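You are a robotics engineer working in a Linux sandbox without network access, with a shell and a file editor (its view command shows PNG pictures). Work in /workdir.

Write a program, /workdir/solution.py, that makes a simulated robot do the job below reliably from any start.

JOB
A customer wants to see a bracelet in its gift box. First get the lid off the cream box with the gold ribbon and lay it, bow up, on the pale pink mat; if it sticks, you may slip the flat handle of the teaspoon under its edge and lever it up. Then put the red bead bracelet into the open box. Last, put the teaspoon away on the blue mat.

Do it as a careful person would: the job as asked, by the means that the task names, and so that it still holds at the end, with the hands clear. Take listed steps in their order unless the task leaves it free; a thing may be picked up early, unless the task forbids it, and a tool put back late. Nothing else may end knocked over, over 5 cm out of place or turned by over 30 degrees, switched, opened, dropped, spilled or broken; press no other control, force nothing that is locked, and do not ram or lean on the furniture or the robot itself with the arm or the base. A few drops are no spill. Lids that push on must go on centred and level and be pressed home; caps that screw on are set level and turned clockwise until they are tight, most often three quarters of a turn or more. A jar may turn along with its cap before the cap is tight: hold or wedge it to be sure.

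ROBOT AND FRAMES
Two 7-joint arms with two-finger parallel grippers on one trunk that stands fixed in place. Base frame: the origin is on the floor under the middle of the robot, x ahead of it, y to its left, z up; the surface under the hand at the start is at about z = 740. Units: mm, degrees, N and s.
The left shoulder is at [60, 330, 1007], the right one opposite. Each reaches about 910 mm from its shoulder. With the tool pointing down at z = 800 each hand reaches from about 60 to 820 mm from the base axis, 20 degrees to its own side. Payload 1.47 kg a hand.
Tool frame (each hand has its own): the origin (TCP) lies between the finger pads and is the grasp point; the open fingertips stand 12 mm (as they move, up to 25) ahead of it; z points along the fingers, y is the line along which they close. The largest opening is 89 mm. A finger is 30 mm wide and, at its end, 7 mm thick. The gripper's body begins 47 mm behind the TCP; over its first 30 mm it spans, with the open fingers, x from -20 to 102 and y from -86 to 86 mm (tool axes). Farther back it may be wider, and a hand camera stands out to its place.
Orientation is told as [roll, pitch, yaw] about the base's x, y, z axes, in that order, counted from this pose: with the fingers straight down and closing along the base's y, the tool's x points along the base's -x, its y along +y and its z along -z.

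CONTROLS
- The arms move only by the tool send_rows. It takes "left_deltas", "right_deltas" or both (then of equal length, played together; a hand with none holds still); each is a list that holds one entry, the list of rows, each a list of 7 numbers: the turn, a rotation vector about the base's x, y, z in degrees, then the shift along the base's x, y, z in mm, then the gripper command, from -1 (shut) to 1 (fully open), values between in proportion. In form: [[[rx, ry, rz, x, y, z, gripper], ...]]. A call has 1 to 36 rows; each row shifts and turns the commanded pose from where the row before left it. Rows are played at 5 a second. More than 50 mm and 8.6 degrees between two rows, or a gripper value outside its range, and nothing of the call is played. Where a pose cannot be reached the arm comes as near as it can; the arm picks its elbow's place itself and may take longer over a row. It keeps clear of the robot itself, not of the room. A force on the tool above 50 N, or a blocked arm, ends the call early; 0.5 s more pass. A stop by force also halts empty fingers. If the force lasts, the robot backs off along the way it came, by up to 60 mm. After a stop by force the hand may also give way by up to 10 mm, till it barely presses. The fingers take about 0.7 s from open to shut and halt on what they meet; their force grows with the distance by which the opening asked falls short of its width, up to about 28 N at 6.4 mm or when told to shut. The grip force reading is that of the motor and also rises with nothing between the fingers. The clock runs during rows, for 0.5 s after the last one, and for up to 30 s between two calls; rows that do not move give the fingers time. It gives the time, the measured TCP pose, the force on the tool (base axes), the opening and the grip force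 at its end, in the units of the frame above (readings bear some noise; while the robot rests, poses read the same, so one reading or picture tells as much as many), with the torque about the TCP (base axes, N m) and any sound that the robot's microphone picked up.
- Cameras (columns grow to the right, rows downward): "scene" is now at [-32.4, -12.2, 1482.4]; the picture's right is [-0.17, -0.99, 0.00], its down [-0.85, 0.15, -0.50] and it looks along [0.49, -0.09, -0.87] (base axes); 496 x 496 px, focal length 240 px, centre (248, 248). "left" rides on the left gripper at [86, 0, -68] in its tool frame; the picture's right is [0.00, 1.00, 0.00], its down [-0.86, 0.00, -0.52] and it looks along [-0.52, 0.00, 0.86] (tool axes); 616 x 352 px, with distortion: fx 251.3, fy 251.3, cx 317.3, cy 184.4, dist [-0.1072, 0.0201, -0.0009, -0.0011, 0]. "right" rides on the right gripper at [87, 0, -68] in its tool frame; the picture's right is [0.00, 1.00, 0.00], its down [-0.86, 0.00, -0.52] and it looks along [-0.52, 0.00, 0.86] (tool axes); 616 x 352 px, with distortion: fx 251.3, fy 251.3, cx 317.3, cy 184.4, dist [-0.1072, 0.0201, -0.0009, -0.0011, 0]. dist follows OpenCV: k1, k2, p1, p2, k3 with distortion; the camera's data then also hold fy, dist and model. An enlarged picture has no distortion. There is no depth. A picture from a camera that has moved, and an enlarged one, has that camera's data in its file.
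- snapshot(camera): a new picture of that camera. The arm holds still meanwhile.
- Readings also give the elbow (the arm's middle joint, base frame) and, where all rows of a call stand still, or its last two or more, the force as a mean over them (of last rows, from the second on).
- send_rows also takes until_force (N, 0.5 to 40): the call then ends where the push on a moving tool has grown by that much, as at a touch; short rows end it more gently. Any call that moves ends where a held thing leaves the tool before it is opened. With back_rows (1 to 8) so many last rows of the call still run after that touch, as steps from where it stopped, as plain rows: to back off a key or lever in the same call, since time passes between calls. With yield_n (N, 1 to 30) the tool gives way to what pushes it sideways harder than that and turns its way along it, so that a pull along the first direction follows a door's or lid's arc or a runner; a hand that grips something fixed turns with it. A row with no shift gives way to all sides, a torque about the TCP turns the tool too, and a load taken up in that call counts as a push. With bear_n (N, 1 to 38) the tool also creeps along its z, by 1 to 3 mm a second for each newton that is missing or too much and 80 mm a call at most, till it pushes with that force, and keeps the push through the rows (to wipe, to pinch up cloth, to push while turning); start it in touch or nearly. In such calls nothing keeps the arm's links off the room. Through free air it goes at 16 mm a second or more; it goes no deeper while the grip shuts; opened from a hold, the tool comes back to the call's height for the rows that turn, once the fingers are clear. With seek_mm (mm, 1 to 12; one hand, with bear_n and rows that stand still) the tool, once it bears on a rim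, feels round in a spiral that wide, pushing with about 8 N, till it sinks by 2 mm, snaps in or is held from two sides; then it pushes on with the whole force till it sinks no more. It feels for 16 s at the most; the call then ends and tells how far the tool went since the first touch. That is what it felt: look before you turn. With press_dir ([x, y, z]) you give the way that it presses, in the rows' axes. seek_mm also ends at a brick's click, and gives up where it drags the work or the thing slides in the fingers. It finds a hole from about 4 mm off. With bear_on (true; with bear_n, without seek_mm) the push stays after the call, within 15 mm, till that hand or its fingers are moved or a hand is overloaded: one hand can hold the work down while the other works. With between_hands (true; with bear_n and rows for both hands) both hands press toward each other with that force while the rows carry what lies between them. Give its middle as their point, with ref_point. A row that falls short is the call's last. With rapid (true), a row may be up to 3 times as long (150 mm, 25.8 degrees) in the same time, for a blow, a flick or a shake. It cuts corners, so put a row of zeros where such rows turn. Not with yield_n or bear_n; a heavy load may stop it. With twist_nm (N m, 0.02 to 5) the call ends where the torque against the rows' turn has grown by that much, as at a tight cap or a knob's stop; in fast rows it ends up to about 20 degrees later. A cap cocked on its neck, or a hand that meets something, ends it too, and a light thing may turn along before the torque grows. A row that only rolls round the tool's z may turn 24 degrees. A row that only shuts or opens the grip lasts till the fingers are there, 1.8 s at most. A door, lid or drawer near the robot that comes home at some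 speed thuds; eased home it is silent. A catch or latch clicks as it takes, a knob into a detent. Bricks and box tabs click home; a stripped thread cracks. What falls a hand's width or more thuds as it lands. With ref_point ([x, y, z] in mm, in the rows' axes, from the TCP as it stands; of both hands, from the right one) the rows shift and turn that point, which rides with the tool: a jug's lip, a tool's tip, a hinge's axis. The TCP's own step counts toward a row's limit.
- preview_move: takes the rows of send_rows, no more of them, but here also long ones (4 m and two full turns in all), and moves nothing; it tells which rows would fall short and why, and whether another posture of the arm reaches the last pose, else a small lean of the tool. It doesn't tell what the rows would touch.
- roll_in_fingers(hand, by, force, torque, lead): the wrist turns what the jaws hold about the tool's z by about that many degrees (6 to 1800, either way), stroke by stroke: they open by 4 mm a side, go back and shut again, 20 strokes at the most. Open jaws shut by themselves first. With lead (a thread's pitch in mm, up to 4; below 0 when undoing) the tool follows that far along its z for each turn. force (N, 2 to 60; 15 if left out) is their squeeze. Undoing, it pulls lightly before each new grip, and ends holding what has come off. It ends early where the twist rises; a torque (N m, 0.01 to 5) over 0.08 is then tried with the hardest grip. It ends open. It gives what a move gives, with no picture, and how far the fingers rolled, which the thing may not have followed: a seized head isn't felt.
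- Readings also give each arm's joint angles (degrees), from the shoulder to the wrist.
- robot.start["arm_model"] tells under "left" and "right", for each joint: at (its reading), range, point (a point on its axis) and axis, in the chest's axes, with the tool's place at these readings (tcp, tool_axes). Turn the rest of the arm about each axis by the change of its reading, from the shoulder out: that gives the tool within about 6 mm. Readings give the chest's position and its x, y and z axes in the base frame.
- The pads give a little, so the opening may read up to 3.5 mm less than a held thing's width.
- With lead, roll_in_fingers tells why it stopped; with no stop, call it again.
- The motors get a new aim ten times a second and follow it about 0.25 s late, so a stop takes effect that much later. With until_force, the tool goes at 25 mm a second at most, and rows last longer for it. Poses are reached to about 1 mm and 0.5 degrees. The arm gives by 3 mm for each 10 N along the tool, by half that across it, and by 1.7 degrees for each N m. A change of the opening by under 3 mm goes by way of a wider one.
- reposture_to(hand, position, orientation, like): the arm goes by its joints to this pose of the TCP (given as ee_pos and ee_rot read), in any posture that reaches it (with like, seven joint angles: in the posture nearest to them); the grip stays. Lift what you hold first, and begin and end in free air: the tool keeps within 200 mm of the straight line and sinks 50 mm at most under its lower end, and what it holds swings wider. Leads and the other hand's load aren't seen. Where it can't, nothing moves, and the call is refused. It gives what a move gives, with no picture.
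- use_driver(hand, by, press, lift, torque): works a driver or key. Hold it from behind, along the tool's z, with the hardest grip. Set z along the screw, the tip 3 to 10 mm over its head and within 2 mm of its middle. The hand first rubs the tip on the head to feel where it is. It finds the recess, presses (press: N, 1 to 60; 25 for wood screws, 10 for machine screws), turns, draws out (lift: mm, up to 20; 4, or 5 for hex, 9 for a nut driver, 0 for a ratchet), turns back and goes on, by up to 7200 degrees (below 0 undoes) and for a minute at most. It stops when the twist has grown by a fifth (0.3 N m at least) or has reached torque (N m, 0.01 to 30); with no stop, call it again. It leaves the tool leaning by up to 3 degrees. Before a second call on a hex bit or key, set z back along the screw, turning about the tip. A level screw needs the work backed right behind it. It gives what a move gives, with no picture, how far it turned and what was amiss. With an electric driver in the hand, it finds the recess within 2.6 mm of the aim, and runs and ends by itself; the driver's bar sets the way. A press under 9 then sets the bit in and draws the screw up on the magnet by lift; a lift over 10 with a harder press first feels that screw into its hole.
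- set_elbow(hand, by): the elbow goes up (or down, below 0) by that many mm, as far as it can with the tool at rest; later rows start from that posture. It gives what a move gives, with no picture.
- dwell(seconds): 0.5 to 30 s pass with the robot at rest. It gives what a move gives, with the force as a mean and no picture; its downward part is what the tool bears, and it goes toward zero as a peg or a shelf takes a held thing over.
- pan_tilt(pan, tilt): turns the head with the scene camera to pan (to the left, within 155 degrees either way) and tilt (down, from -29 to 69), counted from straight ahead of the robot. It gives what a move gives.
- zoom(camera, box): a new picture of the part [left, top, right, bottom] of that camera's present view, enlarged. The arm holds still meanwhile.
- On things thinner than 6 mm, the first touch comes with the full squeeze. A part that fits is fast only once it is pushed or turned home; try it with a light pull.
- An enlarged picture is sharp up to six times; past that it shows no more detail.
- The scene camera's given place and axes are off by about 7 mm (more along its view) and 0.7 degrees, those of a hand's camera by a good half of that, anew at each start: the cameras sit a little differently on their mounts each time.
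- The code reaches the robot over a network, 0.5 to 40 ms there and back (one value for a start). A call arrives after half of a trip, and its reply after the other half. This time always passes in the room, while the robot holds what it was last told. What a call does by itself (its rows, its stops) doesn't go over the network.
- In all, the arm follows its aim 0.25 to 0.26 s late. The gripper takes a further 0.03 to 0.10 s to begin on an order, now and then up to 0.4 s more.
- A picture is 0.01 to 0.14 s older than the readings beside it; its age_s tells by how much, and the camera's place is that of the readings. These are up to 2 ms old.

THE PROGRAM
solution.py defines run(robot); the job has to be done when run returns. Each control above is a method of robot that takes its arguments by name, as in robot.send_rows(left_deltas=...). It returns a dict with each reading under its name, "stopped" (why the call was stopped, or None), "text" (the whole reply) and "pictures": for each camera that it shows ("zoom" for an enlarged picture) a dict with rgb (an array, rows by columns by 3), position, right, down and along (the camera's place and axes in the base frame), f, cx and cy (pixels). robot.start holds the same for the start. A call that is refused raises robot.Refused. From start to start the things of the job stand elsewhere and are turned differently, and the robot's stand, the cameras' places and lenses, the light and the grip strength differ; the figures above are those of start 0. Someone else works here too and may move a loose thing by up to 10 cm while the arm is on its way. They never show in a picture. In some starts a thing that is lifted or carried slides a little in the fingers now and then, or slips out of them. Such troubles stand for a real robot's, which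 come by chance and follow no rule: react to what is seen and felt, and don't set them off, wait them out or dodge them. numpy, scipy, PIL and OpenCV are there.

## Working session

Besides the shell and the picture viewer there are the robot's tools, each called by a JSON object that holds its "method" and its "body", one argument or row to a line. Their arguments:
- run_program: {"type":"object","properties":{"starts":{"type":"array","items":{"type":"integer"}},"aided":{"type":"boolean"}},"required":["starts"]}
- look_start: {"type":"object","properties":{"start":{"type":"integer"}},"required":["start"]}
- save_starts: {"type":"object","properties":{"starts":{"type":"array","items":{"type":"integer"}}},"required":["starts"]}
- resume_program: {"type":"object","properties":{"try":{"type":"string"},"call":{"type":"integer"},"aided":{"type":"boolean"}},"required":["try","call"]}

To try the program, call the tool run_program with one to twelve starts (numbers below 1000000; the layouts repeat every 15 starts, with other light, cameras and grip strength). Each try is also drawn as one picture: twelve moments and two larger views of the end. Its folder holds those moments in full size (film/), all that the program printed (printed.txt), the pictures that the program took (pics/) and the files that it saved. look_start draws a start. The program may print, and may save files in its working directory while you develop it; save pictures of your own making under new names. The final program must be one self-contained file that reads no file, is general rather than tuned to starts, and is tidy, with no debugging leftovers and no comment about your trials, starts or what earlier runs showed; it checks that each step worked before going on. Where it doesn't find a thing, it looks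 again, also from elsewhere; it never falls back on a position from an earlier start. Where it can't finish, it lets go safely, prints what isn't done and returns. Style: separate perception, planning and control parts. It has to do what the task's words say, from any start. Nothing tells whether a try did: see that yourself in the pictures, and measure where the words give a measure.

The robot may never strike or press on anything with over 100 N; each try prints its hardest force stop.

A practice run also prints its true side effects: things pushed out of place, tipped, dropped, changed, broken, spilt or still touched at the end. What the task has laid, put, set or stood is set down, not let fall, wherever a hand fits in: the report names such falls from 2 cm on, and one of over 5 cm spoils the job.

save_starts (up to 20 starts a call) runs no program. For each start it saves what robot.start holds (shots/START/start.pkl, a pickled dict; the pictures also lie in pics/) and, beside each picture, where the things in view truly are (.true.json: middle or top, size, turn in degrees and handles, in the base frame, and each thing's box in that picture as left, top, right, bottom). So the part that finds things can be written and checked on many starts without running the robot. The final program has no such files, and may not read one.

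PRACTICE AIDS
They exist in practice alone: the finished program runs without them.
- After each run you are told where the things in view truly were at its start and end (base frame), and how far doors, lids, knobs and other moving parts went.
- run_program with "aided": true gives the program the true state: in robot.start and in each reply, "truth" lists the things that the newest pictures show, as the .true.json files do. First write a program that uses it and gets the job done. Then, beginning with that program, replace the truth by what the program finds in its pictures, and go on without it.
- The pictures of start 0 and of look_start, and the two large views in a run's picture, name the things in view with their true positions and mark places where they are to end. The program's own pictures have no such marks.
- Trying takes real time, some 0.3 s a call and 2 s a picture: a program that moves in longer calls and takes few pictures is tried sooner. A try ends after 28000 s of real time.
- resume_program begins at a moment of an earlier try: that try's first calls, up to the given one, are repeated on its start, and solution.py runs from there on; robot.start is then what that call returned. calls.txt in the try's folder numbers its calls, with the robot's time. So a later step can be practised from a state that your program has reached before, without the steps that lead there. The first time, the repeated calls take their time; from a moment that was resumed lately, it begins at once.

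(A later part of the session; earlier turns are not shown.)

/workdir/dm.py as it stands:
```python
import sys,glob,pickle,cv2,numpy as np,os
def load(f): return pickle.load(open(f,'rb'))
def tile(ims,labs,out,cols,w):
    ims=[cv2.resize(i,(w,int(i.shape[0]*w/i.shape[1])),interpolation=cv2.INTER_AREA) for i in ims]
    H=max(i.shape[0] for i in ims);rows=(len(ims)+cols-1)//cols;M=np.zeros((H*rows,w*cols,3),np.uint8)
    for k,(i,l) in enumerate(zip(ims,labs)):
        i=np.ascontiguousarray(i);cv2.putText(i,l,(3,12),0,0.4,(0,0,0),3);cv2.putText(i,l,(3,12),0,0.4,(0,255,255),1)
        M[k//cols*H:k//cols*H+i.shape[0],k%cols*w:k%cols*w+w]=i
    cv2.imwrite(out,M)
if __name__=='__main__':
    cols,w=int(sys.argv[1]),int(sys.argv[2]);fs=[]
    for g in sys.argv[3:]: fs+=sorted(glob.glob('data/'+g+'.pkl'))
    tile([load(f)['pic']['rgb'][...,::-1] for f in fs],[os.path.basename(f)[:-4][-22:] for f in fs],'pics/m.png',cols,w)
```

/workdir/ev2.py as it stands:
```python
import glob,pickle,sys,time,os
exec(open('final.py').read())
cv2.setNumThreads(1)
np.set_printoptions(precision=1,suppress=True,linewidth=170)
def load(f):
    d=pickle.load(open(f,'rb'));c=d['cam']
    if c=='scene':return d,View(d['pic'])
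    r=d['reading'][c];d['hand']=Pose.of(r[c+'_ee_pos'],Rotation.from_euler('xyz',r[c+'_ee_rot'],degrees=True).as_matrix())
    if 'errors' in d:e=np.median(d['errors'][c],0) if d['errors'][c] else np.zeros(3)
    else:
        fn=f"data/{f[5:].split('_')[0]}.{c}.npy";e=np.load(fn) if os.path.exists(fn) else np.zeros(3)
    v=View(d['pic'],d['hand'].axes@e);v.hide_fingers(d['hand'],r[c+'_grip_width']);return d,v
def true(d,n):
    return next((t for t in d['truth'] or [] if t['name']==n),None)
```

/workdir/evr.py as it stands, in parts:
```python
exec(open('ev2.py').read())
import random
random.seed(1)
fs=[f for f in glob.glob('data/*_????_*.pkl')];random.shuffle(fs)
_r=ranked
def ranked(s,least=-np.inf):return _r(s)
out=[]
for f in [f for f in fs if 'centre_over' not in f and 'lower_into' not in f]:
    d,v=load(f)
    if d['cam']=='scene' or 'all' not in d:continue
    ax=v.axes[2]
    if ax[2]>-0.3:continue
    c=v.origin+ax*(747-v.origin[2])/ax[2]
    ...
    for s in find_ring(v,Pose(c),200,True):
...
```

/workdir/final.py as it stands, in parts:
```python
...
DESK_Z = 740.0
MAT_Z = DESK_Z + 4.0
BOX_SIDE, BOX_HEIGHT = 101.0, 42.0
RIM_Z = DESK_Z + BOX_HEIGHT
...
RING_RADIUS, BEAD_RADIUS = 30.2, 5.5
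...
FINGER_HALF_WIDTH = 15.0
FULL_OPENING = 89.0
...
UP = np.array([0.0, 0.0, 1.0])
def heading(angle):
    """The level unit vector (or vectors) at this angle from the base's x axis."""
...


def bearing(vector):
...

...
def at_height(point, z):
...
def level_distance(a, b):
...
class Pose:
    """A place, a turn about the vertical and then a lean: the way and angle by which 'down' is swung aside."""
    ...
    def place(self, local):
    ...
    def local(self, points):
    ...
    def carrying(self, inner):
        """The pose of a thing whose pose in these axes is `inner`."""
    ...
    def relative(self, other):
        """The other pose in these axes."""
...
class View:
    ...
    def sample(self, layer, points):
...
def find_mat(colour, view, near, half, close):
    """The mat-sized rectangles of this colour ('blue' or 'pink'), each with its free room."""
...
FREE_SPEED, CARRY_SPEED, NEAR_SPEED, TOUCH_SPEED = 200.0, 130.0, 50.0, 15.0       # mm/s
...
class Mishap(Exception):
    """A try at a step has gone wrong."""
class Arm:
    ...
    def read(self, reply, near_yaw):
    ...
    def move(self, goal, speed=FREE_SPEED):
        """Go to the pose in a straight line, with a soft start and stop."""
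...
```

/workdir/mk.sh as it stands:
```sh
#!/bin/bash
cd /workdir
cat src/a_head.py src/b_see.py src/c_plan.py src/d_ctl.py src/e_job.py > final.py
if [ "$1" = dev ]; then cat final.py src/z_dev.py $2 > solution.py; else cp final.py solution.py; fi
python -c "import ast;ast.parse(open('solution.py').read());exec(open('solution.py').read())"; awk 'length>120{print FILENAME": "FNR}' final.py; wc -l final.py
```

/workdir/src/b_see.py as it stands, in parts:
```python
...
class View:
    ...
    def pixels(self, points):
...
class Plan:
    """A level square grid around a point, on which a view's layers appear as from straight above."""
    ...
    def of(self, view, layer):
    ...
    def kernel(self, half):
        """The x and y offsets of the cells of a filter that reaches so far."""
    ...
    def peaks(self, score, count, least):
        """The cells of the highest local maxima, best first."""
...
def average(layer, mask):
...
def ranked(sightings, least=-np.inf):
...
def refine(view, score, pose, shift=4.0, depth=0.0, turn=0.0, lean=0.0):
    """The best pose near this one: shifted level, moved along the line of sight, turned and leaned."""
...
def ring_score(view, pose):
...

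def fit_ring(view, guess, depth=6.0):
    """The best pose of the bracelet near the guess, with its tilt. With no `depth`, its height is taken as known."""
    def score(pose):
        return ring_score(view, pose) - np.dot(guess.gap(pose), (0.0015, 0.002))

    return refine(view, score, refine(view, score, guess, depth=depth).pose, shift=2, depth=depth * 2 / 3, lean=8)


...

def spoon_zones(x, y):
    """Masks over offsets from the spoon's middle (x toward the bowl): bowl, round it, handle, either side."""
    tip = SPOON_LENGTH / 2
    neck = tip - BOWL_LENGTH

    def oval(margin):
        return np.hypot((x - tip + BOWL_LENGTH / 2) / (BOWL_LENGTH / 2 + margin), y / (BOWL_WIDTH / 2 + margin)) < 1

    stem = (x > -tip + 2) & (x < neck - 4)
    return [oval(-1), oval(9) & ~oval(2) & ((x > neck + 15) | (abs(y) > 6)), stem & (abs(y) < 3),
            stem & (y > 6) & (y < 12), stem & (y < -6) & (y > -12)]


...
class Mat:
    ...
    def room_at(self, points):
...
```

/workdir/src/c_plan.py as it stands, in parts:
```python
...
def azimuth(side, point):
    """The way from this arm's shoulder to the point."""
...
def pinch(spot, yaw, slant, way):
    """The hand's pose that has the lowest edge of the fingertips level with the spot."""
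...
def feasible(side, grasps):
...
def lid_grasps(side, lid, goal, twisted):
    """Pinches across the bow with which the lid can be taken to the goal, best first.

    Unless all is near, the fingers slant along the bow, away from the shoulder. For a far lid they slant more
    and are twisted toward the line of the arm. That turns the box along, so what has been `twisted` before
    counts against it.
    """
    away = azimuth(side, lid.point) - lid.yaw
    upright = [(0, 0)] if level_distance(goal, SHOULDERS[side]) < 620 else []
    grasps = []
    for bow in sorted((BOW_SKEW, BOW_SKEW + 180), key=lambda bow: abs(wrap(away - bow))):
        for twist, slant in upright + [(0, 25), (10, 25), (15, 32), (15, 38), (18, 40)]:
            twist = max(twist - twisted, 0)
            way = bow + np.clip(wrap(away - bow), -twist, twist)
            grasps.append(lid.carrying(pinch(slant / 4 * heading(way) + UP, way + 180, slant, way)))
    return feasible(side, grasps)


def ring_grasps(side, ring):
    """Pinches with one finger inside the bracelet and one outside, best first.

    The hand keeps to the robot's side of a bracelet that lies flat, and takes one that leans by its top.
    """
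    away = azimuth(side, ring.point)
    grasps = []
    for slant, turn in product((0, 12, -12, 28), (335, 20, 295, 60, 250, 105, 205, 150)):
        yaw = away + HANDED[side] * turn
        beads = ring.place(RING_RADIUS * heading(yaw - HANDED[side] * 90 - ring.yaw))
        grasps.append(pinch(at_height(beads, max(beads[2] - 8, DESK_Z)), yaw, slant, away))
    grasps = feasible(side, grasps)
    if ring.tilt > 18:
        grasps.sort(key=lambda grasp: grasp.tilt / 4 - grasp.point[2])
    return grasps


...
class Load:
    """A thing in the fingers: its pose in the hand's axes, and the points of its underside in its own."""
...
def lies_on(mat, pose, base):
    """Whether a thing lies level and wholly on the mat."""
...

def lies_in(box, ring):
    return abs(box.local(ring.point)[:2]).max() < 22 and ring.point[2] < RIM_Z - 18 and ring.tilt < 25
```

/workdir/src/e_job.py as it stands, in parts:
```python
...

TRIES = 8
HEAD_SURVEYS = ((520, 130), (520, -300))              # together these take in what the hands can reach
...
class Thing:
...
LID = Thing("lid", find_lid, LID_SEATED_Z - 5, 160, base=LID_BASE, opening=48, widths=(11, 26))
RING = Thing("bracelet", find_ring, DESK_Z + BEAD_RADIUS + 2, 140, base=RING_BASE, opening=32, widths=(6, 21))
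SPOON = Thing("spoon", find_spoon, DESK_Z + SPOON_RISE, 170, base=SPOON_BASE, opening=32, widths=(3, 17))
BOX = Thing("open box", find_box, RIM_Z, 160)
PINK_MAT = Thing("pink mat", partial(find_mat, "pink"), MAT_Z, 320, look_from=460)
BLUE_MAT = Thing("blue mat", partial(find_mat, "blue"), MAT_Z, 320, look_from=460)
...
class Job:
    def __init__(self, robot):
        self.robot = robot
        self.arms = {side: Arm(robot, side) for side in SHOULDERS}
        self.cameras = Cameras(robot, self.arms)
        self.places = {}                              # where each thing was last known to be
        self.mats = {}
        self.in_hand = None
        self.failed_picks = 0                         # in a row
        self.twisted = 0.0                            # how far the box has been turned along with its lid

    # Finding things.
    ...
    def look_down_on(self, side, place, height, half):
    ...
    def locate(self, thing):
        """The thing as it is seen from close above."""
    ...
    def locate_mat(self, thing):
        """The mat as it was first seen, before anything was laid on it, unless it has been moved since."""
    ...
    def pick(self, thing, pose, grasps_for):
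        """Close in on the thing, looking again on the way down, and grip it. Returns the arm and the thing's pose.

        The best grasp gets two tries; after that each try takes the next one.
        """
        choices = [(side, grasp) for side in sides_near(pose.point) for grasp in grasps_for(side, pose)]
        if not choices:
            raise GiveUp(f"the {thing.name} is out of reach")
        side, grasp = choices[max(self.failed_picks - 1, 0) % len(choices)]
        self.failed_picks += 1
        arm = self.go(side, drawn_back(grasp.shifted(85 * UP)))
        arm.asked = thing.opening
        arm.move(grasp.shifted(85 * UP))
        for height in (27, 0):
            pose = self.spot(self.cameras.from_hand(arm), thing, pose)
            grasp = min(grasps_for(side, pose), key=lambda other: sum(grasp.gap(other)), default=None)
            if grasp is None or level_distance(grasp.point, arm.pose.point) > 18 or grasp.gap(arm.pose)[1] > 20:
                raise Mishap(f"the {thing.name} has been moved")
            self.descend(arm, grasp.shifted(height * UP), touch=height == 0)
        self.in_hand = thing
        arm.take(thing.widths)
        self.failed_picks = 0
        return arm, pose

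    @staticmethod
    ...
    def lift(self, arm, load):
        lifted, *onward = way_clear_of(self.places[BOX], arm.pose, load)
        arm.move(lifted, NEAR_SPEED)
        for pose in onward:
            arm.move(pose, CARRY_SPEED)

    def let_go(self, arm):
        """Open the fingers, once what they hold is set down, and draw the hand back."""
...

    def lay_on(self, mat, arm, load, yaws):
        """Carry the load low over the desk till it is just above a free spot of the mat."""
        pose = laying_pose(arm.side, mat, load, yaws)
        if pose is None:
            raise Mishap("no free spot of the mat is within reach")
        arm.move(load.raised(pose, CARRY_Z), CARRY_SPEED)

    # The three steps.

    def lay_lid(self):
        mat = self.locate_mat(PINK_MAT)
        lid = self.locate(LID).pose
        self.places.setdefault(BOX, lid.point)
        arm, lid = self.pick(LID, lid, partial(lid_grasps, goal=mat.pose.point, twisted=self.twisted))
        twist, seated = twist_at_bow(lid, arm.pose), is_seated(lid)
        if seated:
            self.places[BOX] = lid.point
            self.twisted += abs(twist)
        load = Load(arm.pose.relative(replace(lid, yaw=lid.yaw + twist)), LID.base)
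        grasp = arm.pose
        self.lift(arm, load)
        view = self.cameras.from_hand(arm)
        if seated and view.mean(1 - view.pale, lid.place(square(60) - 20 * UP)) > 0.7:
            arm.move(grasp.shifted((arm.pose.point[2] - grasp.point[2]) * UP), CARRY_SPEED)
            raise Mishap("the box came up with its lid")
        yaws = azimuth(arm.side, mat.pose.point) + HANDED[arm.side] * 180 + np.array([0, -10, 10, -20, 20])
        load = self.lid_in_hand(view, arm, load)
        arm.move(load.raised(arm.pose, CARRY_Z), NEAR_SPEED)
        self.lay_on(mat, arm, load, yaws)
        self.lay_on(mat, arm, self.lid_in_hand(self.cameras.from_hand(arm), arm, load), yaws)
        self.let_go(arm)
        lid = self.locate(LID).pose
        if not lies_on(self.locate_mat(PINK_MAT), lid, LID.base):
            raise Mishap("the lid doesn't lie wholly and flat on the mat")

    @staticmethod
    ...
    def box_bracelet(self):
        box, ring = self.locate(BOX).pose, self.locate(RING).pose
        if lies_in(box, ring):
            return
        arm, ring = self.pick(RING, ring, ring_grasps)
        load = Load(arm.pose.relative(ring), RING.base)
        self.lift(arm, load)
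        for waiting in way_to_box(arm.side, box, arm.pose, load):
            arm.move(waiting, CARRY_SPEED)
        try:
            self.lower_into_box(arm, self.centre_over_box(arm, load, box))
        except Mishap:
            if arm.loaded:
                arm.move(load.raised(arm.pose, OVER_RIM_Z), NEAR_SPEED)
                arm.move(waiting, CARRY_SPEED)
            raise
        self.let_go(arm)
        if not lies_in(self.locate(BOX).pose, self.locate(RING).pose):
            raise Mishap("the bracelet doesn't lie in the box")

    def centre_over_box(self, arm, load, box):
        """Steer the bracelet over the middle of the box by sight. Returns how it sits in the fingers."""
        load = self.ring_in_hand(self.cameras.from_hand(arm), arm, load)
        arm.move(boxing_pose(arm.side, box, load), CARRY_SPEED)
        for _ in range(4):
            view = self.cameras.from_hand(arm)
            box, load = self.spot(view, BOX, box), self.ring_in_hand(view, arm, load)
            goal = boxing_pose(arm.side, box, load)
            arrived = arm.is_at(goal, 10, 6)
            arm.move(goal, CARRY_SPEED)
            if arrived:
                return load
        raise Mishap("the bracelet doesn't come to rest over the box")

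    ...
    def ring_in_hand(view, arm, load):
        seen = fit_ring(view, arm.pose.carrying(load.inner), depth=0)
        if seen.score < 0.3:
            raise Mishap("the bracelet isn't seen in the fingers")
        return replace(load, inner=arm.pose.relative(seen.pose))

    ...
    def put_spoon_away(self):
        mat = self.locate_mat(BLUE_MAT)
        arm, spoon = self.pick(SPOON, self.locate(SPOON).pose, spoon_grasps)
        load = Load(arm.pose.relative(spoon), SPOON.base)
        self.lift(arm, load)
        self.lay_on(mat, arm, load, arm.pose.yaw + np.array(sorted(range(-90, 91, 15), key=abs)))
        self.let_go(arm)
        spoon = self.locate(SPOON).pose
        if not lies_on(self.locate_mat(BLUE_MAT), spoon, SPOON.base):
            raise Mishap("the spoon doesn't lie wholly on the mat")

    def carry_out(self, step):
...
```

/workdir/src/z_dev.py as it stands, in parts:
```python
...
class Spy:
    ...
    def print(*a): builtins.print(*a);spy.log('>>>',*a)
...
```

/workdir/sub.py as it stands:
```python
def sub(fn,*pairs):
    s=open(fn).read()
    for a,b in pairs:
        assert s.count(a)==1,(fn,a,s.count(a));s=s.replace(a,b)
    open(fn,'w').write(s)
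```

```bash
cd /workdir && for i in 46eb3d1_7afe 56c92de_0068 5fbb5d3_7be2; do echo == $i; awk '/box_bracelet.centre_over_box.grip/{f=1} f' data/$i.log | grep -E "true red|true gift|see brace|>>>|PIC|take.grip|descend.feel" | grep -v calibrate | awk '/PIC/{p=$3;next}{if($1=="see")print "  pic" p, $0; else print}' | cut -c1-150 | head -44; done
```

```text
== 46eb3d1_7afe
>>> Trying again: it slipped out of the fingers.
    true red stock bracelet [733.0, 26.0, 771.0] 92.0 tilt 62
  pic29     see bracelet
  pic31     see bracelet
  pic32     see bracelet [748.4  29.9 747.5] y0 t0 s0.43 err[ 15.4   3.9 -25. ]
  pic33     see bracelet
  pic34     see bracelet [746.2  30.  747.5] y0 t0 s0.37 err[ 13.2   4.  -25. ]
  pic35     see bracelet
  pic36     see bracelet
  pic37     see bracelet
  pic38     see bracelet [744.8  31.2 747.5] y0 t0 s0.51 err[ 11.8   5.2 -25. ]
  pic39     see bracelet
  pic40     see bracelet [739.2  26.4 747.5] y0 t0 s0.30 err[  6.2   0.4 -25. ]
  pic41     see bracelet
  pic42     see bracelet
  pic43     see bracelet
>>> Not done: put the bracelet into the box; put the spoon on the blue mat (the bracelet is nowhere to be seen).
== 56c92de_0068
>>> Trying again: it slipped out of the fingers.
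    true red stock bracelet [735.0, -32.0, 771.0] 21.0 tilt 58
  pic31     see bracelet [739.1 -32.4 754.7] y0 t42 s0.58 err[  4.1  -0.4 -17.8]
  pic32     see bracelet [739.7 -33.5 771.5] y0 t44 s0.51 err[ 4.7 -1.5 -1. ] [741.1 -25.9 757.8] y0 t44 s0.30 err[  6.1   6.1 -14.7]
106 box_bracelet.pick.descend.feel r t147 [709.4, -39.1, 834.0] [-11, -5, 89] F1 w 31.3 [25, 48, -2, 73, 1, 48, 115]
  pic33     see bracelet [739.8 -30.8 763.7] y0 t44 s0.54 err[ 4.8  1.2 -8.8] [742.6 -17.6 737.6] y0 t2 s0.36 err[  7.6  14.4 -34.9]
108 box_bracelet.pick.descend.feel r t150 [709.3, -36.7, 794.6] [-11, -5, 89] F0 w 31.3 [25, 51, -2, 73, 1, 44, 115]
109 box_bracelet.pick.take.grip r t151 [709.4, -36.7, 794.7] [-11, -5, 89] F1 w 20.8 [25, 51, -2, 73, 1, 44, 115]
110 box_bracelet.pick.take.grip r t152 [709.4, -36.7, 794.7] [-11, -5, 89] F1 w 0.0 [25, 51, -2, 73, 1, 44, 115]
>>> Trying again: the fingers missed it.
  pic35     see bracelet [738.8 -31.7 763.1] y0 t36 s0.58 err[ 3.8  0.3 -9.4]
  pic36     see bracelet [740.5 -30.8 768.3] y0 t38 s0.53 err[ 5.5  1.2 -4.2] [737.3 -30.  756.2] y0 t34 s0.41 err[  2.3   2.  -16.3]
122 box_bracelet.pick.descend.feel r t170 [710.1, -36.5, 828.2] [-11, -5, 89] F1 w 32.3 [25, 48, 0, 73, 0, 47, 116]
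  pic37     see bracelet [740.3 -30.1 762.8] y0 t44 s0.54 err[ 5.3  1.9 -9.7] [742.8 -18.  738.7] y0 t2 s0.36 err[  7.8  14.  -33.8]
124 box_bracelet.pick.descend.feel r t173 [708.7, -36.0, 793.6] [-11, -5, 89] F0 w 32.3 [25, 51, 0, 73, 1, 44, 115]
125 box_bracelet.pick.take.grip r t174 [708.7, -36.0, 793.5] [-11, -5, 89] F1 w 21.3 [25, 51, 0, 73, 1, 44, 115]
126 box_bracelet.pick.take.grip r t175 [708.7, -36.0, 793.5] [-11, -5, 89] F1 w 0.0 [25, 51, 0, 73, 1, 44, 115]
>>> Trying again: the fingers missed it.
  pic39     see bracelet [739.9 -31.7 758.8] y0 t33 s0.58 err[  4.9   0.3 -13.7]
  pic40     see bracelet [752.6  -9.2 756.6] y0 t0 s0.36 err[ 17.6  22.8 -15.9] [740.7 -28.9 765.5] y0 t34 s0.30 err[ 5.7  3.1 -7. ]
>>> Trying again: the bracelet has been moved.
  pic42     see bracelet
  pic43     see bracelet
  pic44     see bracelet [769.7 -54.  747.5] y0 t0 s0.40 err[ 34.7 -22.  -25. ]
  pic45     see bracelet
  pic46     see bracelet [769.5 -53.8 747.5] y0 t0 s0.39 err[ 34.5 -21.8 -25. ]
  pic47     see bracelet
  pic48     see bracelet
  pic49     see bracelet
  pic50     see bracelet [749.3 -26.9 747.5] y0 t0 s0.51 err[ 14.3   5.1 -25. ]
  pic51     see bracelet
  pic52     see bracelet
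  pic53     see bracelet
  pic54     see bracelet [741.2 -23.6 747.5] y0 t0 s0.38 err[  6.2   8.4 -25. ]
  pic55     see bracelet
>>> Not done: put the bracelet into the box; put the spoon on the blue mat (the bracelet is nowhere to be seen).
== 5fbb5d3_7be2
>>> Trying again: it slipped out of the fingers.
    true red stock bracelet [525.0, 33.0, 769.0] 44.0 tilt 54
  pic29     see bracelet
  pic31     see bracelet [528.7  31.3 735.9] y0 t0 s0.32 err[  3.7  -1.7 -34.6]
  pic32     see bracelet [537.9  29.5 746.2] y0 t16 s0.51 err[ 12.9  -3.5 -24.3]
105 box_bracelet.pick.descend.feel l t146 [512.8, 12.5, 791.0] [0, 0, -57] F1 w 31.7 [41, 29, -6, 108, 4, 43, 155]
    true red stock bracelet [514.0, 33.0, 754.0] 32.0 tilt 18
    true gift box [598.0, 50.0, 761.0] 91.0 tilt 0
  pic33     see bracelet [515.9  35.7 755.8] y0 t5 s0.59 err[1.9 2.7 0.3] [518.9  34.3 750.9] y0 t16 s0.58 err[ 4.9  1.3 -4.6]
>>> Trying again: the bracelet has been moved.
  pic35     see bracelet [512.7  32.8 746.7] y0 t0 s0.55 err[-1.3 -0.2 -8.8]
  pic36     see bracelet [516.1  34.4 755.9] y0 t10 s0.53 err[2.1 1.4 0.4]
117 box_bracelet.pick.descend.feel l t164 [490.5, 18.1, 796.6] [0, 0, -58] F1 w 31.8 [35, 25, 1, 114, -1, 41, 158]
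  pic37     see bracelet [515.5  35.3 754. ] y0 t10 s0.58 err[ 1.5  2.3 -1.5] [515.5  35.2 752.5] y0 t9 s0.58 err[ 1.5  2.2 -3. ]
119 box_bracelet.pick.descend.feel l t167 [490.3, 19.9, 768.8] [0, 0, -58] F1 w 31.8 [35, 28, 1, 114, -1, 38, 158] stopped in row 11 (left hand): the 
120 box_bracelet.pick.take.grip l t168 [490.3, 19.7, 769.1] [0, 0, -58] F2 w 20.8 [35, 28, 1, 114, -1, 38, 158]
121 box_bracelet.pick.take.grip l t169 [490.5, 19.3, 771.9] [0, 0, -58] F6 w 11.5 [35, 28, 1, 114, -1, 38, 158]
>>> Trying again: it slipped out of the fingers.
    true red stock bracelet [516.0, 26.0, 744.0] 18.0 tilt 0
    true gift box [602.0, 50.0, 761.0] 93.0 tilt 0
  pic39     see bracelet [513.2  24.8 747.2] y0 t0 s0.52 err[-2.8 -1.2  1.7] [513.3  24.7 747.3] y0 t0 s0.52 err[-2.7 -1.3  1.8]
  pic40     see bracelet [517.9  26.2 743.6] y0 t0 s0.58 err[ 1.9  0.2 -1.9] [517.8  26.2 743.7] y0 t0 s0.58 err[ 1.8  0.2 -1.8]
134 box_bracelet.pick.descend.feel l t190 [493.1, 10.8, 791.3] [0, 0, -58] F1 w 32.3 [36, 26, 0, 113, 0, 41, 158]
  pic41     see bracelet [517.3  26.2 743.3] y0 t0 s0.67 err[ 1.3  0.2 -2.2]
136 box_bracelet.pick.descend.feel l t193 [491.4, 10.4, 768.9] [0, 0, -59] F1 w 32.3 [37, 29, 0, 113, 0, 38, 158] stopped in row 10 (left hand): the f
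137 box_bracelet.pick.take.grip l t194 [491.3, 10.2, 769.4] [0, 0, -59] F2 w 20.8 [37, 29, 0, 113, 0, 38, 158]
138 box_bracelet.pick.take.grip l t195 [493.4, 9.9, 773.2] [0, 0, -58] F7 w 0.0 [37, 29, 0, 112, 0, 38, 158]
>>> Trying again: the fingers missed it.
  pic43     see bracelet [513.1  21.8 747.5] y0 t0 s0.51 err[-2.9 -2.2  2. ] [513.7  23.5 740.1] y0 t0 s0.51 err[-2.3 -0.5 -5.4]
  pic44     see bracelet [517.2  24.  744.4] y0 t0 s0.58 err[ 1.2  0.  -1.1] [517.1  24.1 744.6] y0 t0 s0.58 err[ 1.1  0.1 -0.9]
151 box_bracelet.pick.descend.feel l t215 [491.5, 7.6, 792.3] [0, 0, -59] F1 w 31.9 [38, 27, -1, 112, 0, 41, 158]
  pic45     see bracelet [517.1  24.4 743.6] y0 t1 s0.67 err[ 1.1  0.4 -1.9]
153 box_bracelet.pick.descend.feel l t218 [490.8, 8.8, 768.6] [0, 0, -59] F1 w 31.9 [37, 29, -1, 113, 1, 38, 157] stopped in row 10 (left hand): the f
154 box_bracelet.pick.take.grip l t218 [490.7, 8.7, 769.0] [0, 0, -59] F1 w 21.3 [37, 29, -1, 113, 1, 38, 157]
155 box_bracelet.pick.take.grip l t219 [492.0, 8.4, 769.2] [0, 0, -59] F2 w 13.6 [37, 29, -1, 112, 1, 38, 157]
>>> Trying again: it slipped out of the fingers.
    true red stock bracelet [520.0, 26.0, 744.0] 13.0 tilt 0
  pic47     see bracelet [518.7  25.1 742.9] y0 t0 s0.51 err[-1.3 -0.9 -2.6] [517.4  23.6 747. ] y0 t0 s0.51 err[-2.6 -2.4  1.5]
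  pic48     see bracelet [522.1  25.5 743.2] y0 t0 s0.58 err[ 2.1 -0.5 -2.3]
168 box_bracelet.pick.descend.feel l t240 [497.0, 9.3, 791.4] [0, 0, -58] F2 w 32.0 [37, 27, -1, 111, 1, 42, 157]
  pic49     see bracelet [521.9  25.8 743.8] y0 t0 s0.67 err[ 1.9 -0.2 -1.7]
170 box_bracelet.pick.descend.feel l t242 [495.7, 9.7, 768.6] [0, 0, -58] F1 w 32.2 [37, 30, -1, 112, 1, 39, 157] stopped in row 10 (left hand): the f
171 box_bracelet.pick.take.grip l t243 [495.3, 9.5, 769.3] [0, 0, -58] F2 w 21.6 [37, 30, -1, 112, 1, 38, 157]
172 box_bracelet.pick.take.grip l t244 [495.5, 10.0, 769.4] [0, 0, -58] F3 w 13.5 [38, 30, -1, 112, 1, 38, 158]
```

```bash
cd /workdir && python dm.py 3 460 '46eb3d1_7afe_29*' '46eb3d1_7afe_33*' '56c92de_0068_31*' '56c92de_0068_33*' '5fbb5d3_7be2_29*' '5fbb5d3_7be2_41*'; grep -A2 -E "^(138|155|156|157|172|173|174) " data/5fbb5d3_7be2.log | cut -c1-200 | head -14; python - <<'EOF'
import pickle,glob
d=pickle.load(open(glob.glob('/workdir/data/46eb3d1_7afe_29*')[0],'rb'))
print([t for t in d['truth'] if 'red stock' in t['name']])
EOF
```

```text
138 box_bracelet.pick.take.grip l t195 [493.4, 9.9, 773.2] [0, 0, -58] F7 w 0.0 [37, 29, 0, 112, 0, 38, 158]
>>> Trying again: the fingers missed it.
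139 let_go.release.grip l t196 [493.7, 10.3, 773.8] [0, 0, -58] F2 w 9.5 [37, 29, 0, 112, 0, 39, 158]
--
155 box_bracelet.pick.take.grip l t219 [492.0, 8.4, 769.2] [0, 0, -59] F2 w 13.6 [37, 29, -1, 112, 1, 38, 157]
156 box_bracelet.lift.move l t221 [489.5, 10.3, 773.2] [0, 0, -59] F2 w 0.0 [37, 28, -1, 113, 1, 39, 157] stopped in row 4 (left hand): the held thing left the tool; the commanded pose is now the meas
>>> Trying again: it slipped out of the fingers.
157 let_go.release.grip l t222 [489.7, 10.2, 773.9] [0, 0, -59] F2 w 10.0 [38, 28, -1, 113, 1, 39, 157]
158 let_go.withdraw.move l t224 [491.0, 10.8, 980.3] [0, 0, -59] F0 w 10.0 [38, 12, -2, 100, 1, 68, 157]
159 let_go.withdraw.grip l t225 [490.9, 10.8, 979.1] [0, 0, -59] F1 w 88.1 [38, 12, -2, 100, 1, 68, 157]
--
172 box_bracelet.pick.take.grip l t244 [495.5, 10.0, 769.4] [0, 0, -58] F3 w 13.5 [38, 30, -1, 112, 1, 38, 158]
173 box_bracelet.lift.move l t245 [495.0, 11.3, 773.9] [0, 0, -58] F0 w 0.2 [38, 29, -2, 112, 1, 39, 158] stopped in row 4 (left hand): the held thing left the tool; the commanded pose is now the meas
>>> Trying again: it slipped out of the fingers.
[{'name': 'red stock bracelet', 'centre': [733.0, 26.0, 771.0], 'size': [78.0, 78.0, 13.0], 'yaw': 92.0, 'tilt': 62, 'foot_top_z': [723.0, 820.0]}]
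```

View /workdir/pics/m.png

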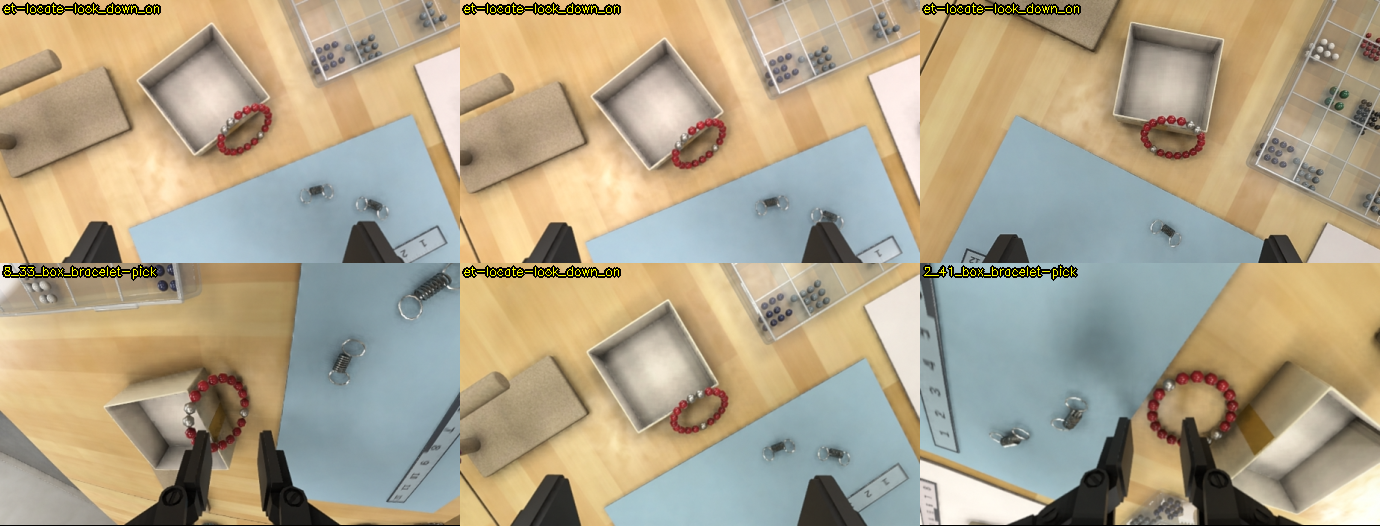

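```bash
cd /workdir && cat > evm2.py <<'EOF'
exec(open('ev2.py').read())
fs=sorted(glob.glob('data/*_????_*locate_mat*.pkl'),key=os.path.getmtime);seen=set();o={'pink':[],'blue':[]}
for f in fs:
    col='pink' if 'lay_lid' in f else 'blue'
    if 'surveys' in f or (f[5:17],col) in seen:continue
    seen.add((f[5:17],col))
    d,v=load(f)
    t=d['all'].get(col+' bead mat') if 'all' in d else true(d,col+' bead mat')
    c=at_height(t['centre'],MAT_Z)
    m=find_mat(col,v,Pose(c),110,True)[0]
    light=v.sample(v.light,m.plan.points);det=abs(light-cv2.GaussianBlur(light,(0,0),2.5))
    o[col].append((round(float(m.room.max())),round(float(np.percentile(det[m.room>25],99.9)),3),f[5:20]))
for k in o:print(k,len(o[k]),sorted(o[k])[:5],max(x[1] for x in o[k]),np.median([x[0] for x in o[k]]))
EOF
python evm2.py
```

```text
pink 32 [(101, 0.007, '4f7903e_20e8_04'), (101, 0.007, '5754c16_3e52_04'), (101, 0.007, '5fbb5d3_7be2_04'), (102, 0.005, '5259769_9802_04'), (102, 0.005, '52b5f16_1265_04')] 0.007 102.0
blue 29 [(76, 0.006, '521fc8d_6f16_27'), (76, 0.006, '5259769_9802_37'), (76, 0.007, '4c2172d_a79a_28'), (76, 0.007, '4f7903e_20e8_39'), (76, 0.007, '52b5f16_1265_27')] 0.008 78.0
```

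```bash
cd /workdir && cat > /tmp/e7.py <<'EOF'
from sub import sub
s=open('src/b_see.py').read()
a=s.index('def fit_ring(');b=s.index('def spoon_zones')
s=s[:a]+'''def fit_ring(view, guess, expected_lean, depth=6.0):
    """The best pose of the bracelet near the guess, with its tilt. With no `depth`, its height is taken as known."""
    def score(pose):
        surprise = 0.0015 * np.linalg.norm(pose.point - guess.point) + 0.002 * np.linalg.norm(pose.lean - expected_lean)
        return ring_score(view, pose) - surprise

    return refine(view, score, refine(view, score, guess, depth=depth).pose, shift=2, depth=depth * 2 / 3, lean=8)


def propped_rings(view, point):
    """Poses of a bracelet that leans on something, with its middle on the line of sight to the point."""
    ray = point - view.origin
    for tilt, way in product((30, 45, 60), range(0, 360, 20)):
        z = DESK_Z + BEAD_RADIUS + RING_RADIUS * np.sin(np.radians(tilt))
        yield Pose(point + ray * (z - point[2]) / ray[2], 0.0, tilt * heading(way))


def find_ring(view, near, half, close):
    """The middle of the red bracelet. A close view also tells its height and tilt, but not which side is up."""
    plan = Plan(near.point, half + 50, 2.0)
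    red = plan.of(view, view.red)
    radius = np.hypot(*plan.kernel(RING_RADIUS + 8))
    likeness = average(red, abs(radius - RING_RADIUS) < 7) - average(red, radius < RING_RADIUS - 14)
    guesses = [Pose(plan.points[cell]) for cell in plan.peaks(likeness, 2, 0.1)]
    if not close:
        return ranked([refine(view, partial(ring_score, view), guess) for guess in guesses], 0.25)
    for cell in plan.peaks(cv2.GaussianBlur(red, (0, 0), RING_RADIUS / plan.step), 1, 0.03):
        guesses.append(max(propped_rings(view, plan.points[cell]), key=partial(ring_score, view)))
    return ranked([fit_ring(view, guess, near.lean) for guess in guesses + [near]], 0.28)


'''+s[b:]
open('src/b_see.py','w').write(s)
sub('src/c_plan.py',
('''    """Pinches with one finger inside the bracelet and one outside, best first.

    The hand keeps to the robot's side of a bracelet that lies flat, and takes one that leans by its top.
    """''','''    """Pinches with one finger inside the bracelet and one outside, best first: on the robot's side of it."""'''),
('''    grasps = feasible(side, grasps)
    if ring.tilt > 18:
        grasps.sort(key=lambda grasp: grasp.tilt / 4 - grasp.point[2])
    return grasps
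''','''    return feasible(side, grasps)


def propped_ring_grasps(side, ring, box):
    """Grasps across the whole of a bracelet that leans on the box, clear of the box's wall."""
    outward = box.yaw + 90 * round(bearing(box.local(ring.point)) / 90)
    gap = (ring.point - box.point) @ heading(outward) - BOX_SIDE / 2 - FINGER_HALF_WIDTH
    spot = at_height(ring.point + max(6 - gap, 0) * heading(outward), MAT_Z + 2)
    return feasible(side, [pinch(spot, outward + turn, slant, azimuth(side, spot))
                           for turn, slant in product((0, 180), (0, 12, 28))])
'''),
('''def lies_in(box, ring):
    return abs(box.local(ring.point)[:2]).max() < 22 and ring.point[2] < RIM_Z - 18 and ring.tilt < 25
''','''def lies_in(box, ring):
    return abs(box.local(ring.point)[:2]).max() < 30 and ring.point[2] < RIM_Z - 14


def leans_on(box, ring):
    return 0 < abs(box.local(ring.point)[:2]).max() - BOX_SIDE / 2 < RING_RADIUS + 10 and ring.tilt > 18
'''))
sub('src/e_job.py',
('TRIES = 8','TRIES = 10'),
('''SPOON = Thing(''','''PROPPED_RING = replace(RING, opening=FULL_OPENING, widths=(50, 82))
SPOON = Thing('''),
('''        self.failed_picks = 0
        return arm, pose
''','''        return arm, pose
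'''),
('''        arm.move(lifted, NEAR_SPEED)
''','''        arm.move(lifted, NEAR_SPEED)
        self.failed_picks = 0
'''),
('''        self.let_go(arm)
        lid = self.locate(LID).pose
        if not lies_on(self.locate_mat(PINK_MAT), lid, LID.base):
            raise Mishap("the lid doesn't lie wholly and flat on the mat")
''','''        self.let_go(arm)
        self.check_laid(LID, PINK_MAT)
'''),
('''        spoon = self.locate(SPOON).pose
        if not lies_on(self.locate_mat(BLUE_MAT), spoon, SPOON.base):
            raise Mishap("the spoon doesn't lie wholly on the mat")
''','''        self.check_laid(SPOON, BLUE_MAT)
'''),
('''    # The three steps.
''','''    def check_laid(self, thing, mat):
        pose = self.locate(thing).pose
        if self.mats[mat].room_at(pose.place(thing.base)).min() < 5:
            raise Mishap(f"the {thing.name} has no free room round it on the {mat.name}")
        if not lies_on(self.locate_mat(mat), pose, thing.base):
            raise Mishap(f"the {thing.name} doesn't lie wholly and flat on the {mat.name}")

    # The three steps.
'''),
('''            return
        arm, ring = self.pick(RING, ring, ring_grasps)
''','''            return
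        if leans_on(box, ring):
            ring = self.lay_flat(box, ring)
        arm, ring = self.pick(RING, ring, ring_grasps)
'''),
('''    def centre_over_box(''','''    def lay_flat(self, box, ring):
        """Take a bracelet that leans on the box away from it and set it down. Returns how it lies then."""
        arm, ring = self.pick(PROPPED_RING, ring, partial(propped_ring_grasps, box=box))
        self.lift(arm, Load(arm.pose.relative(ring), RING.base))
        self.let_go(arm)
        return self.locate(RING).pose

    def centre_over_box('''),
('''        seen = fit_ring(view, arm.pose.carrying(load.inner), depth=0)
''','''        expected = arm.pose.carrying(load.inner)
        seen = fit_ring(view, expected, expected.lean, depth=0)
'''))
EOF
PYTHONPATH=. python /tmp/e7.py; ./mk.sh dev hack1.py
cat > evr2.py <<'EOF'
exec(open('ev2.py').read())
fs=sorted(glob.glob('data/*_????_*box_bracelet-locate-look_down_on.pkl')+glob.glob('data/*_????_*box_bracelet-pick.pkl'))
prev=None;ok=[]
for f in fs:
    d,v=load(f)
    t=true(d,'red stock bracelet')
    if not t:continue
    c=np.array(t['centre'],float)
    if 'look' in f and np.abs(v.pixels(c)-[308,176]).max()>120:continue
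    near=Pose(at_height(c+[5,5,0],747.5)) if 'look' in f or prev is None or level_distance(prev.point,c)>30 else prev
    t0=time.time();s=find_ring(v,near,110 if 'look' in f else 60,True)
    if t['tilt']>6 or not s or s[0].pose.tilt>8 or np.linalg.norm(s[0].pose.point-c-1.5*UP)>8:
        print(f[5:20],f[-8:-4],t['tilt'],*[f"| {x.pose.point-c} {x.pose.lean} s{x.score:.2f}" for x in s[:2]],'%.1f'%(time.time()-t0))
    else:ok.append((s[0].score,s[0].score-max([x.score for x in s if x.pose.tilt>15],default=0)))
    prev=s[0].pose if s else None
print(len(ok),np.min(ok,0)*100)
EOF
python evr2.py; python evr.py | head -5
```

```text
1214 final.py
46eb3d1_7afe_28 n_on 62 | [ 0.9 -0.4  0.9] [59.2 16. ] s0.65 0.1
46eb3d1_7afe_29 n_on 62 | [ 0.  -0.5  1.3] [59.2 15.6] s0.61 0.1
46eb3d1_7afe_31 n_on 62 | [0.5 0.6 1. ] [59.5 15.5] s0.62 0.1
46eb3d1_7afe_33 n_on 62 | [ 0.2 -0.7 -0.1] [58.8 15.8] s0.62 0.1
46eb3d1_7afe_35 n_on 62 | [ 0.2 -0.4  0.4] [58.7 15.1] s0.62 0.1
46eb3d1_7afe_39 n_on 62 | [ 0.7 -0.2  0.1] [58.6 15.3] s0.61 0.1
46eb3d1_7afe_41 n_on 62 | [ 0.2  0.2 -0.1] [58.6 15.8] s0.61 0.1
5259769_9802_28 n_on 174 | [-0.6  1.1 -0.9] [0.1 0. ] s0.52 | [-0.6  1.  -1.5] [ 0. -0.] s0.51 0.1
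5259769_9802_29 n_on 174 | [-0.8 -0.  -2.5] [0. 0.] s0.52 | [-0.9 -0.2 -2.6] [0. 0.] s0.52 0.1
5259769_9802_30 pick 174 | [-0.  -1.2 -3. ] [-2.1 -1.3] s0.57 | [ 0.8 -1.8 -3. ] [-6.1 -1.3] s0.57 0.1
5259769_9802_31 pick 174 | [ 1.3 -2.  -3.3] [-4.1 -1.8] s0.56 | [ 1.6 -2.7 -4.6] [-4.  -1.2] s0.56 0.1
5259769_9802_34 n_on 180 | [-0.5  0.2 -2.1] [-0.  0.] s0.47 | [-0.4  0.2 -2.1] [-0. -0.] s0.47 0.1
5259769_9802_35 n_on 180 | [ 0.6 -0.7  0.2] [0. 0.] s0.49 | [ 0.1  0.  -4.9] [-0.2  0.1] s0.49 0.1
56c92de_0068_30 n_on 58 | [ 0.1 -1.6  1.7] [56.2 14.7] s0.66 0.1
56c92de_0068_31 n_on 58 | [ 2.7 -0.2 -4.4] [-42.2 -14.4] s0.60 | [  4.    0.1 -19.9] [-40.5 -12.6] s0.58 0.1
56c92de_0068_32 pick 58 | [ 4.5 -1.5  0.7] [-32.8  29.3] s0.54 | [ 21.2  63.5 -62.5] [ 13.3 -14.2] s0.35 0.1
56c92de_0068_33 pick 58 | [ 5.   0.6 -6.5] [-29.8  36.2] s0.54 | [ 0.1  1.2 -6.2] [56.5 20.4] s0.46 0.1
56c92de_0068_34 n_on 58 | [ 0.1 -1.4  2.3] [56.3 14.1] s0.66 0.1
56c92de_0068_35 n_on 58 | [-0.7 -0.5  0.2] [55.9 13.3] s0.58 | [  5.3   1.8 -18.7] [-33.  -4.] s0.58 0.1
56c92de_0068_36 pick 58 | [-0.8 -1.6  1.1] [56.4 15.6] s0.66 | [-0.8 -1.8  1.7] [56.9 15.5] s0.66 0.1
56c92de_0068_37 pick 58 | [-0.7 -1.8  0.1] [56.6 16.1] s0.65 | [ 0.   0.8 -5.4] [56.9 20.5] s0.63 0.1
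56c92de_0068_38 n_on 58 | [ 0.3 -1.5  1.9] [56.3 14.1] s0.66 0.1
56c92de_0068_39 n_on 58 | [ 3.7  0.3 -6.4] [-34.7  -6.1] s0.60 | [ 4.   0.4 -7.9] [-34.3  -5.9] s0.58 0.1
56c92de_0068_40 pick 58 | [ 22.7  53.  -39.9] [ 21.6 -14.8] s0.39 | [15.6 14.4 -6.3] [-16.2   5.3] s0.35 0.1
56c92de_0068_41 n_on 58 | [ 0.2 -1.   1.6] [56.2 14.4] s0.66 0.1
56c92de_0068_42 n_on 58 | [ 0.  -1.4  2.4] [56.4 14.2] s0.63 0.1
56c92de_0068_43 n_on 58 | [3.  3.6 0.7] [-53.4 -22.2] s0.57 0.1
56c92de_0068_45 n_on 58 | [ 0.3 -1.4  2.8] [56.3 14.7] s0.64 0.1
56c92de_0068_47 n_on 58 | [ 0.5 -2.   1.5] [55.6 14.6] s0.64 0.1
56c92de_0068_51 n_on 58 | [-0.3 -1.3  1.1] [56.1 13.1] s0.62 0.1
56c92de_0068_55 n_on 58 | [-0.5 -0.4  1. ] [55.9 13.9] s0.62 | [  3.5   1.7 -17.9] [-46.   -8.2] s0.58 0.1
56e3927_8508_28 n_on 180 | [ 1.2 -0.9 -2.4] [-0.1  0.1] s0.47 | [ 1.2 -0.9 -2.9] [-0. -0.] s0.47 0.1
56e3927_8508_29 n_on 180 | [ 1.2 -0.1 -3.2] [0. 0.] s0.50 | [ 1.2 -0.2 -3.4] [0. 0.] s0.50 0.1
59f5837_4950_28 n_on 180 | [-0.8  0.4 -3.7] [0. 0.] s0.46 | [-0.4  0.2 -5.3] [0. 0.] s0.46 0.1
59f5837_4950_29 n_on 180 | [ 0.1  0.4 -5.5] [0. 0.] s0.50 | [ 0.1  0.4 -5.7] [-0.  0.] s0.50 0.1
5fbb5d3_7be2_28 n_on 54 | [-0.4 -0.3  2. ] [53.5 -0. ] s0.65 0.1
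5fbb5d3_7be2_29 n_on 54 | [-1.3 -0.8  2. ] [54.  -0.1] s0.63 0.1
5fbb5d3_7be2_31 n_on 54 | [ 1.4 -0.4  2.6] [53.9 -0.1] s0.63 | [  3.2  -0.6 -44.9] [ 0. -0.] s0.32 0.1
5fbb5d3_7be2_32 pick 54 | [ 0.6  0.7 -0.3] [54.  -0.1] s0.61 | [  8.5  -1.2 -10. ] [  2.5 -19.2] s0.45 0.1
5fbb5d3_7be2_33 pick 18 | [ 0.3  1.2 -2.4] [33.9 -6.2] s0.53 | [-0.7  6.5 -0.7] [ 30.3 -44.7] s0.53 0.1
5fbb5d3_7be2_34 n_on 18 | [-2.2 -0.4 -7.1] [10.1  1.2] s0.56 | [-1.2  0.5  4.9] [19.6  0.7] s0.55 0.1
5fbb5d3_7be2_35 n_on 18 | [-1.2 -0.3 -6.9] [-0.  0.] s0.55 | [-1.3 -0.2 -7.6] [0. 0.] s0.55 0.1
5fbb5d3_7be2_36 pick 18 | [2.1 1.3 1.8] [ 8.7 -5. ] s0.53 | [2.  1.4 2. ] [ 8.5 -4.8] s0.53 0.1
5fbb5d3_7be2_37 pick 18 | [ 1.5  2.3 -0. ] [ 8.5 -4.4] s0.58 | [1.5 2.4 0.1] [ 8.5 -4.3] s0.58 0.1
181 [33.4  3.6]
0.47 5fbb5d3_7be2_16_lay_lid.pkl [497.6 308.1 741.3]
0.47 56c92de_0068_40_box_bracelet-pick.pkl [759.   23.  728.7]
0.45 56c92de_0068_40_box_bracelet-pick.pkl [759.   23.1 728.6]
0.43 56c92de_0068_32_box_bracelet-pick.pkl [755.9  30.4 707.8]
0.43 56c92de_0068_36_box_bracelet-pick.pkl [757.2  30.3 707.6]
```

```bash
cd /workdir && python - <<'EOF'
from sub import sub
sub('src/b_see.py',('''        surprise = 0.0015 * np.linalg.norm(pose.point - guess.point) + 0.002 * np.linalg.norm(pose.lean - expected_lean)
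        return ring_score(view, pose) - surprise
''','''        shift, tip = np.linalg.norm(pose.point - guess.point), np.linalg.norm(pose.lean - expected_lean)
        return ring_score(view, pose) - 0.0015 * shift - 0.002 * min(tip, 60)
'''))
sub('evr2.py',("default=0)))","default=0),f[5:30]))"),("print(len(ok),np.min(ok,0)*100)","print(len(ok),sorted(ok)[:4],sorted(ok,key=lambda o:o[1])[:6])"),("if t['tilt']>6 or","if t['tilt']>170:t['tilt']=0\n    if t['tilt']>6 and 'pick' in f or t['tilt']<6 and ("),("-1.5*UP)>8:","-1.5*UP)>8):"),("    else:ok","    elif t['tilt']<6:ok"))
EOF
./mk.sh dev hack1.py; python evr2.py
```

```text
1214 final.py
56c92de_0068_32 pick 58 | [ 4.5 -1.5  0.7] [-32.8  29.3] s0.54 | [ 21.7  64.8 -64.3] [ 13.  -13.8] s0.35 0.1
56c92de_0068_33 pick 58 | [ 5.   0.6 -6.5] [-29.8  36.2] s0.54 | [-1.1 -1.  -3.4] [60.7 19.5] s0.53 0.1
56c92de_0068_36 pick 58 | [-0.8 -1.6  1.1] [56.4 15.6] s0.66 | [-0.8 -1.8  1.7] [56.9 15.5] s0.66 0.1
56c92de_0068_37 pick 58 | [-0.7 -1.8  0.1] [56.6 16.1] s0.65 | [ 0.   0.8 -5.4] [56.9 20.5] s0.63 0.1
56c92de_0068_40 pick 58 | [ 22.7  53.1 -40. ] [ 22.  -14.5] s0.39 | [15.6 14.4 -6.3] [-16.2   5.3] s0.35 0.1
5fbb5d3_7be2_32 pick 54 | [ 0.6  0.7 -0.3] [54.  -0.1] s0.61 | [  8.5  -1.2 -10. ] [  2.5 -19.2] s0.45 0.1
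5fbb5d3_7be2_33 pick 18 | [ 0.3  1.2 -2.4] [33.9 -6.2] s0.53 | [-0.3  1.7 -5. ] [ 37.8 -21.9] s0.52 0.1
5fbb5d3_7be2_36 pick 18 | [2.1 1.3 1.8] [ 8.7 -5. ] s0.53 | [2.  1.4 2. ] [ 8.5 -4.8] s0.53 0.1
5fbb5d3_7be2_37 pick 18 | [ 1.5  2.3 -0. ] [ 8.5 -4.4] s0.58 | [1.5 2.4 0.1] [ 8.5 -4.3] s0.58 0.1
191 [(0.3341166984922045, 0.3341166984922045, '51e16ca_f3e8_24_box_brace'), (0.3580646356685564, 0.3580646356685564, '4f026f2_9ebd_25_box_brace'), (0.37930255843734934, 0.37930255843734934, '5754c16_3e52_24_box_brace'), (0.37965378942324884, 0.37965378942324884, '508d513_d40c_25_box_brace')] [(0.5240827879130134, 0.03571144613776506, '54c744a_527b_19_box_brace'), (0.5056757183820223, 0.03582972723693756, '50d30cd_66be_19_box_brace'), (0.5166849637463897, 0.04056136861829329, '5259769_9802_29_box_brace'), (0.5127516410861405, 0.040956007548225704, '52b5f16_1265_19_box_brace'), (0.536683055590957, 0.04156431402013272, '59f4e5f_3207_25_box_brace'), (0.5369944259146516, 0.04217351060798791, '56e3927_8508_24_box_brace')]
```

```bash
cd /workdir && cat > scen.json <<'EOF'
{"790,0":[["lay_lid.lift",2,0.35],["box_bracelet.centre_over_box",1,0.35]],
 "790,50":[["box_bracelet.centre_over_box",1,0.45]],
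 "690,50":[["box_bracelet.centre_over_box",1,0.52]],
 "590,50":[["box_bracelet.centre_over_box",1,0.45]],
 "740,100":[["box_bracelet.centre_over_box",1,0.3]]}
EOF
./mk.sh dev hack1.py
```

```text
1214 final.py
```

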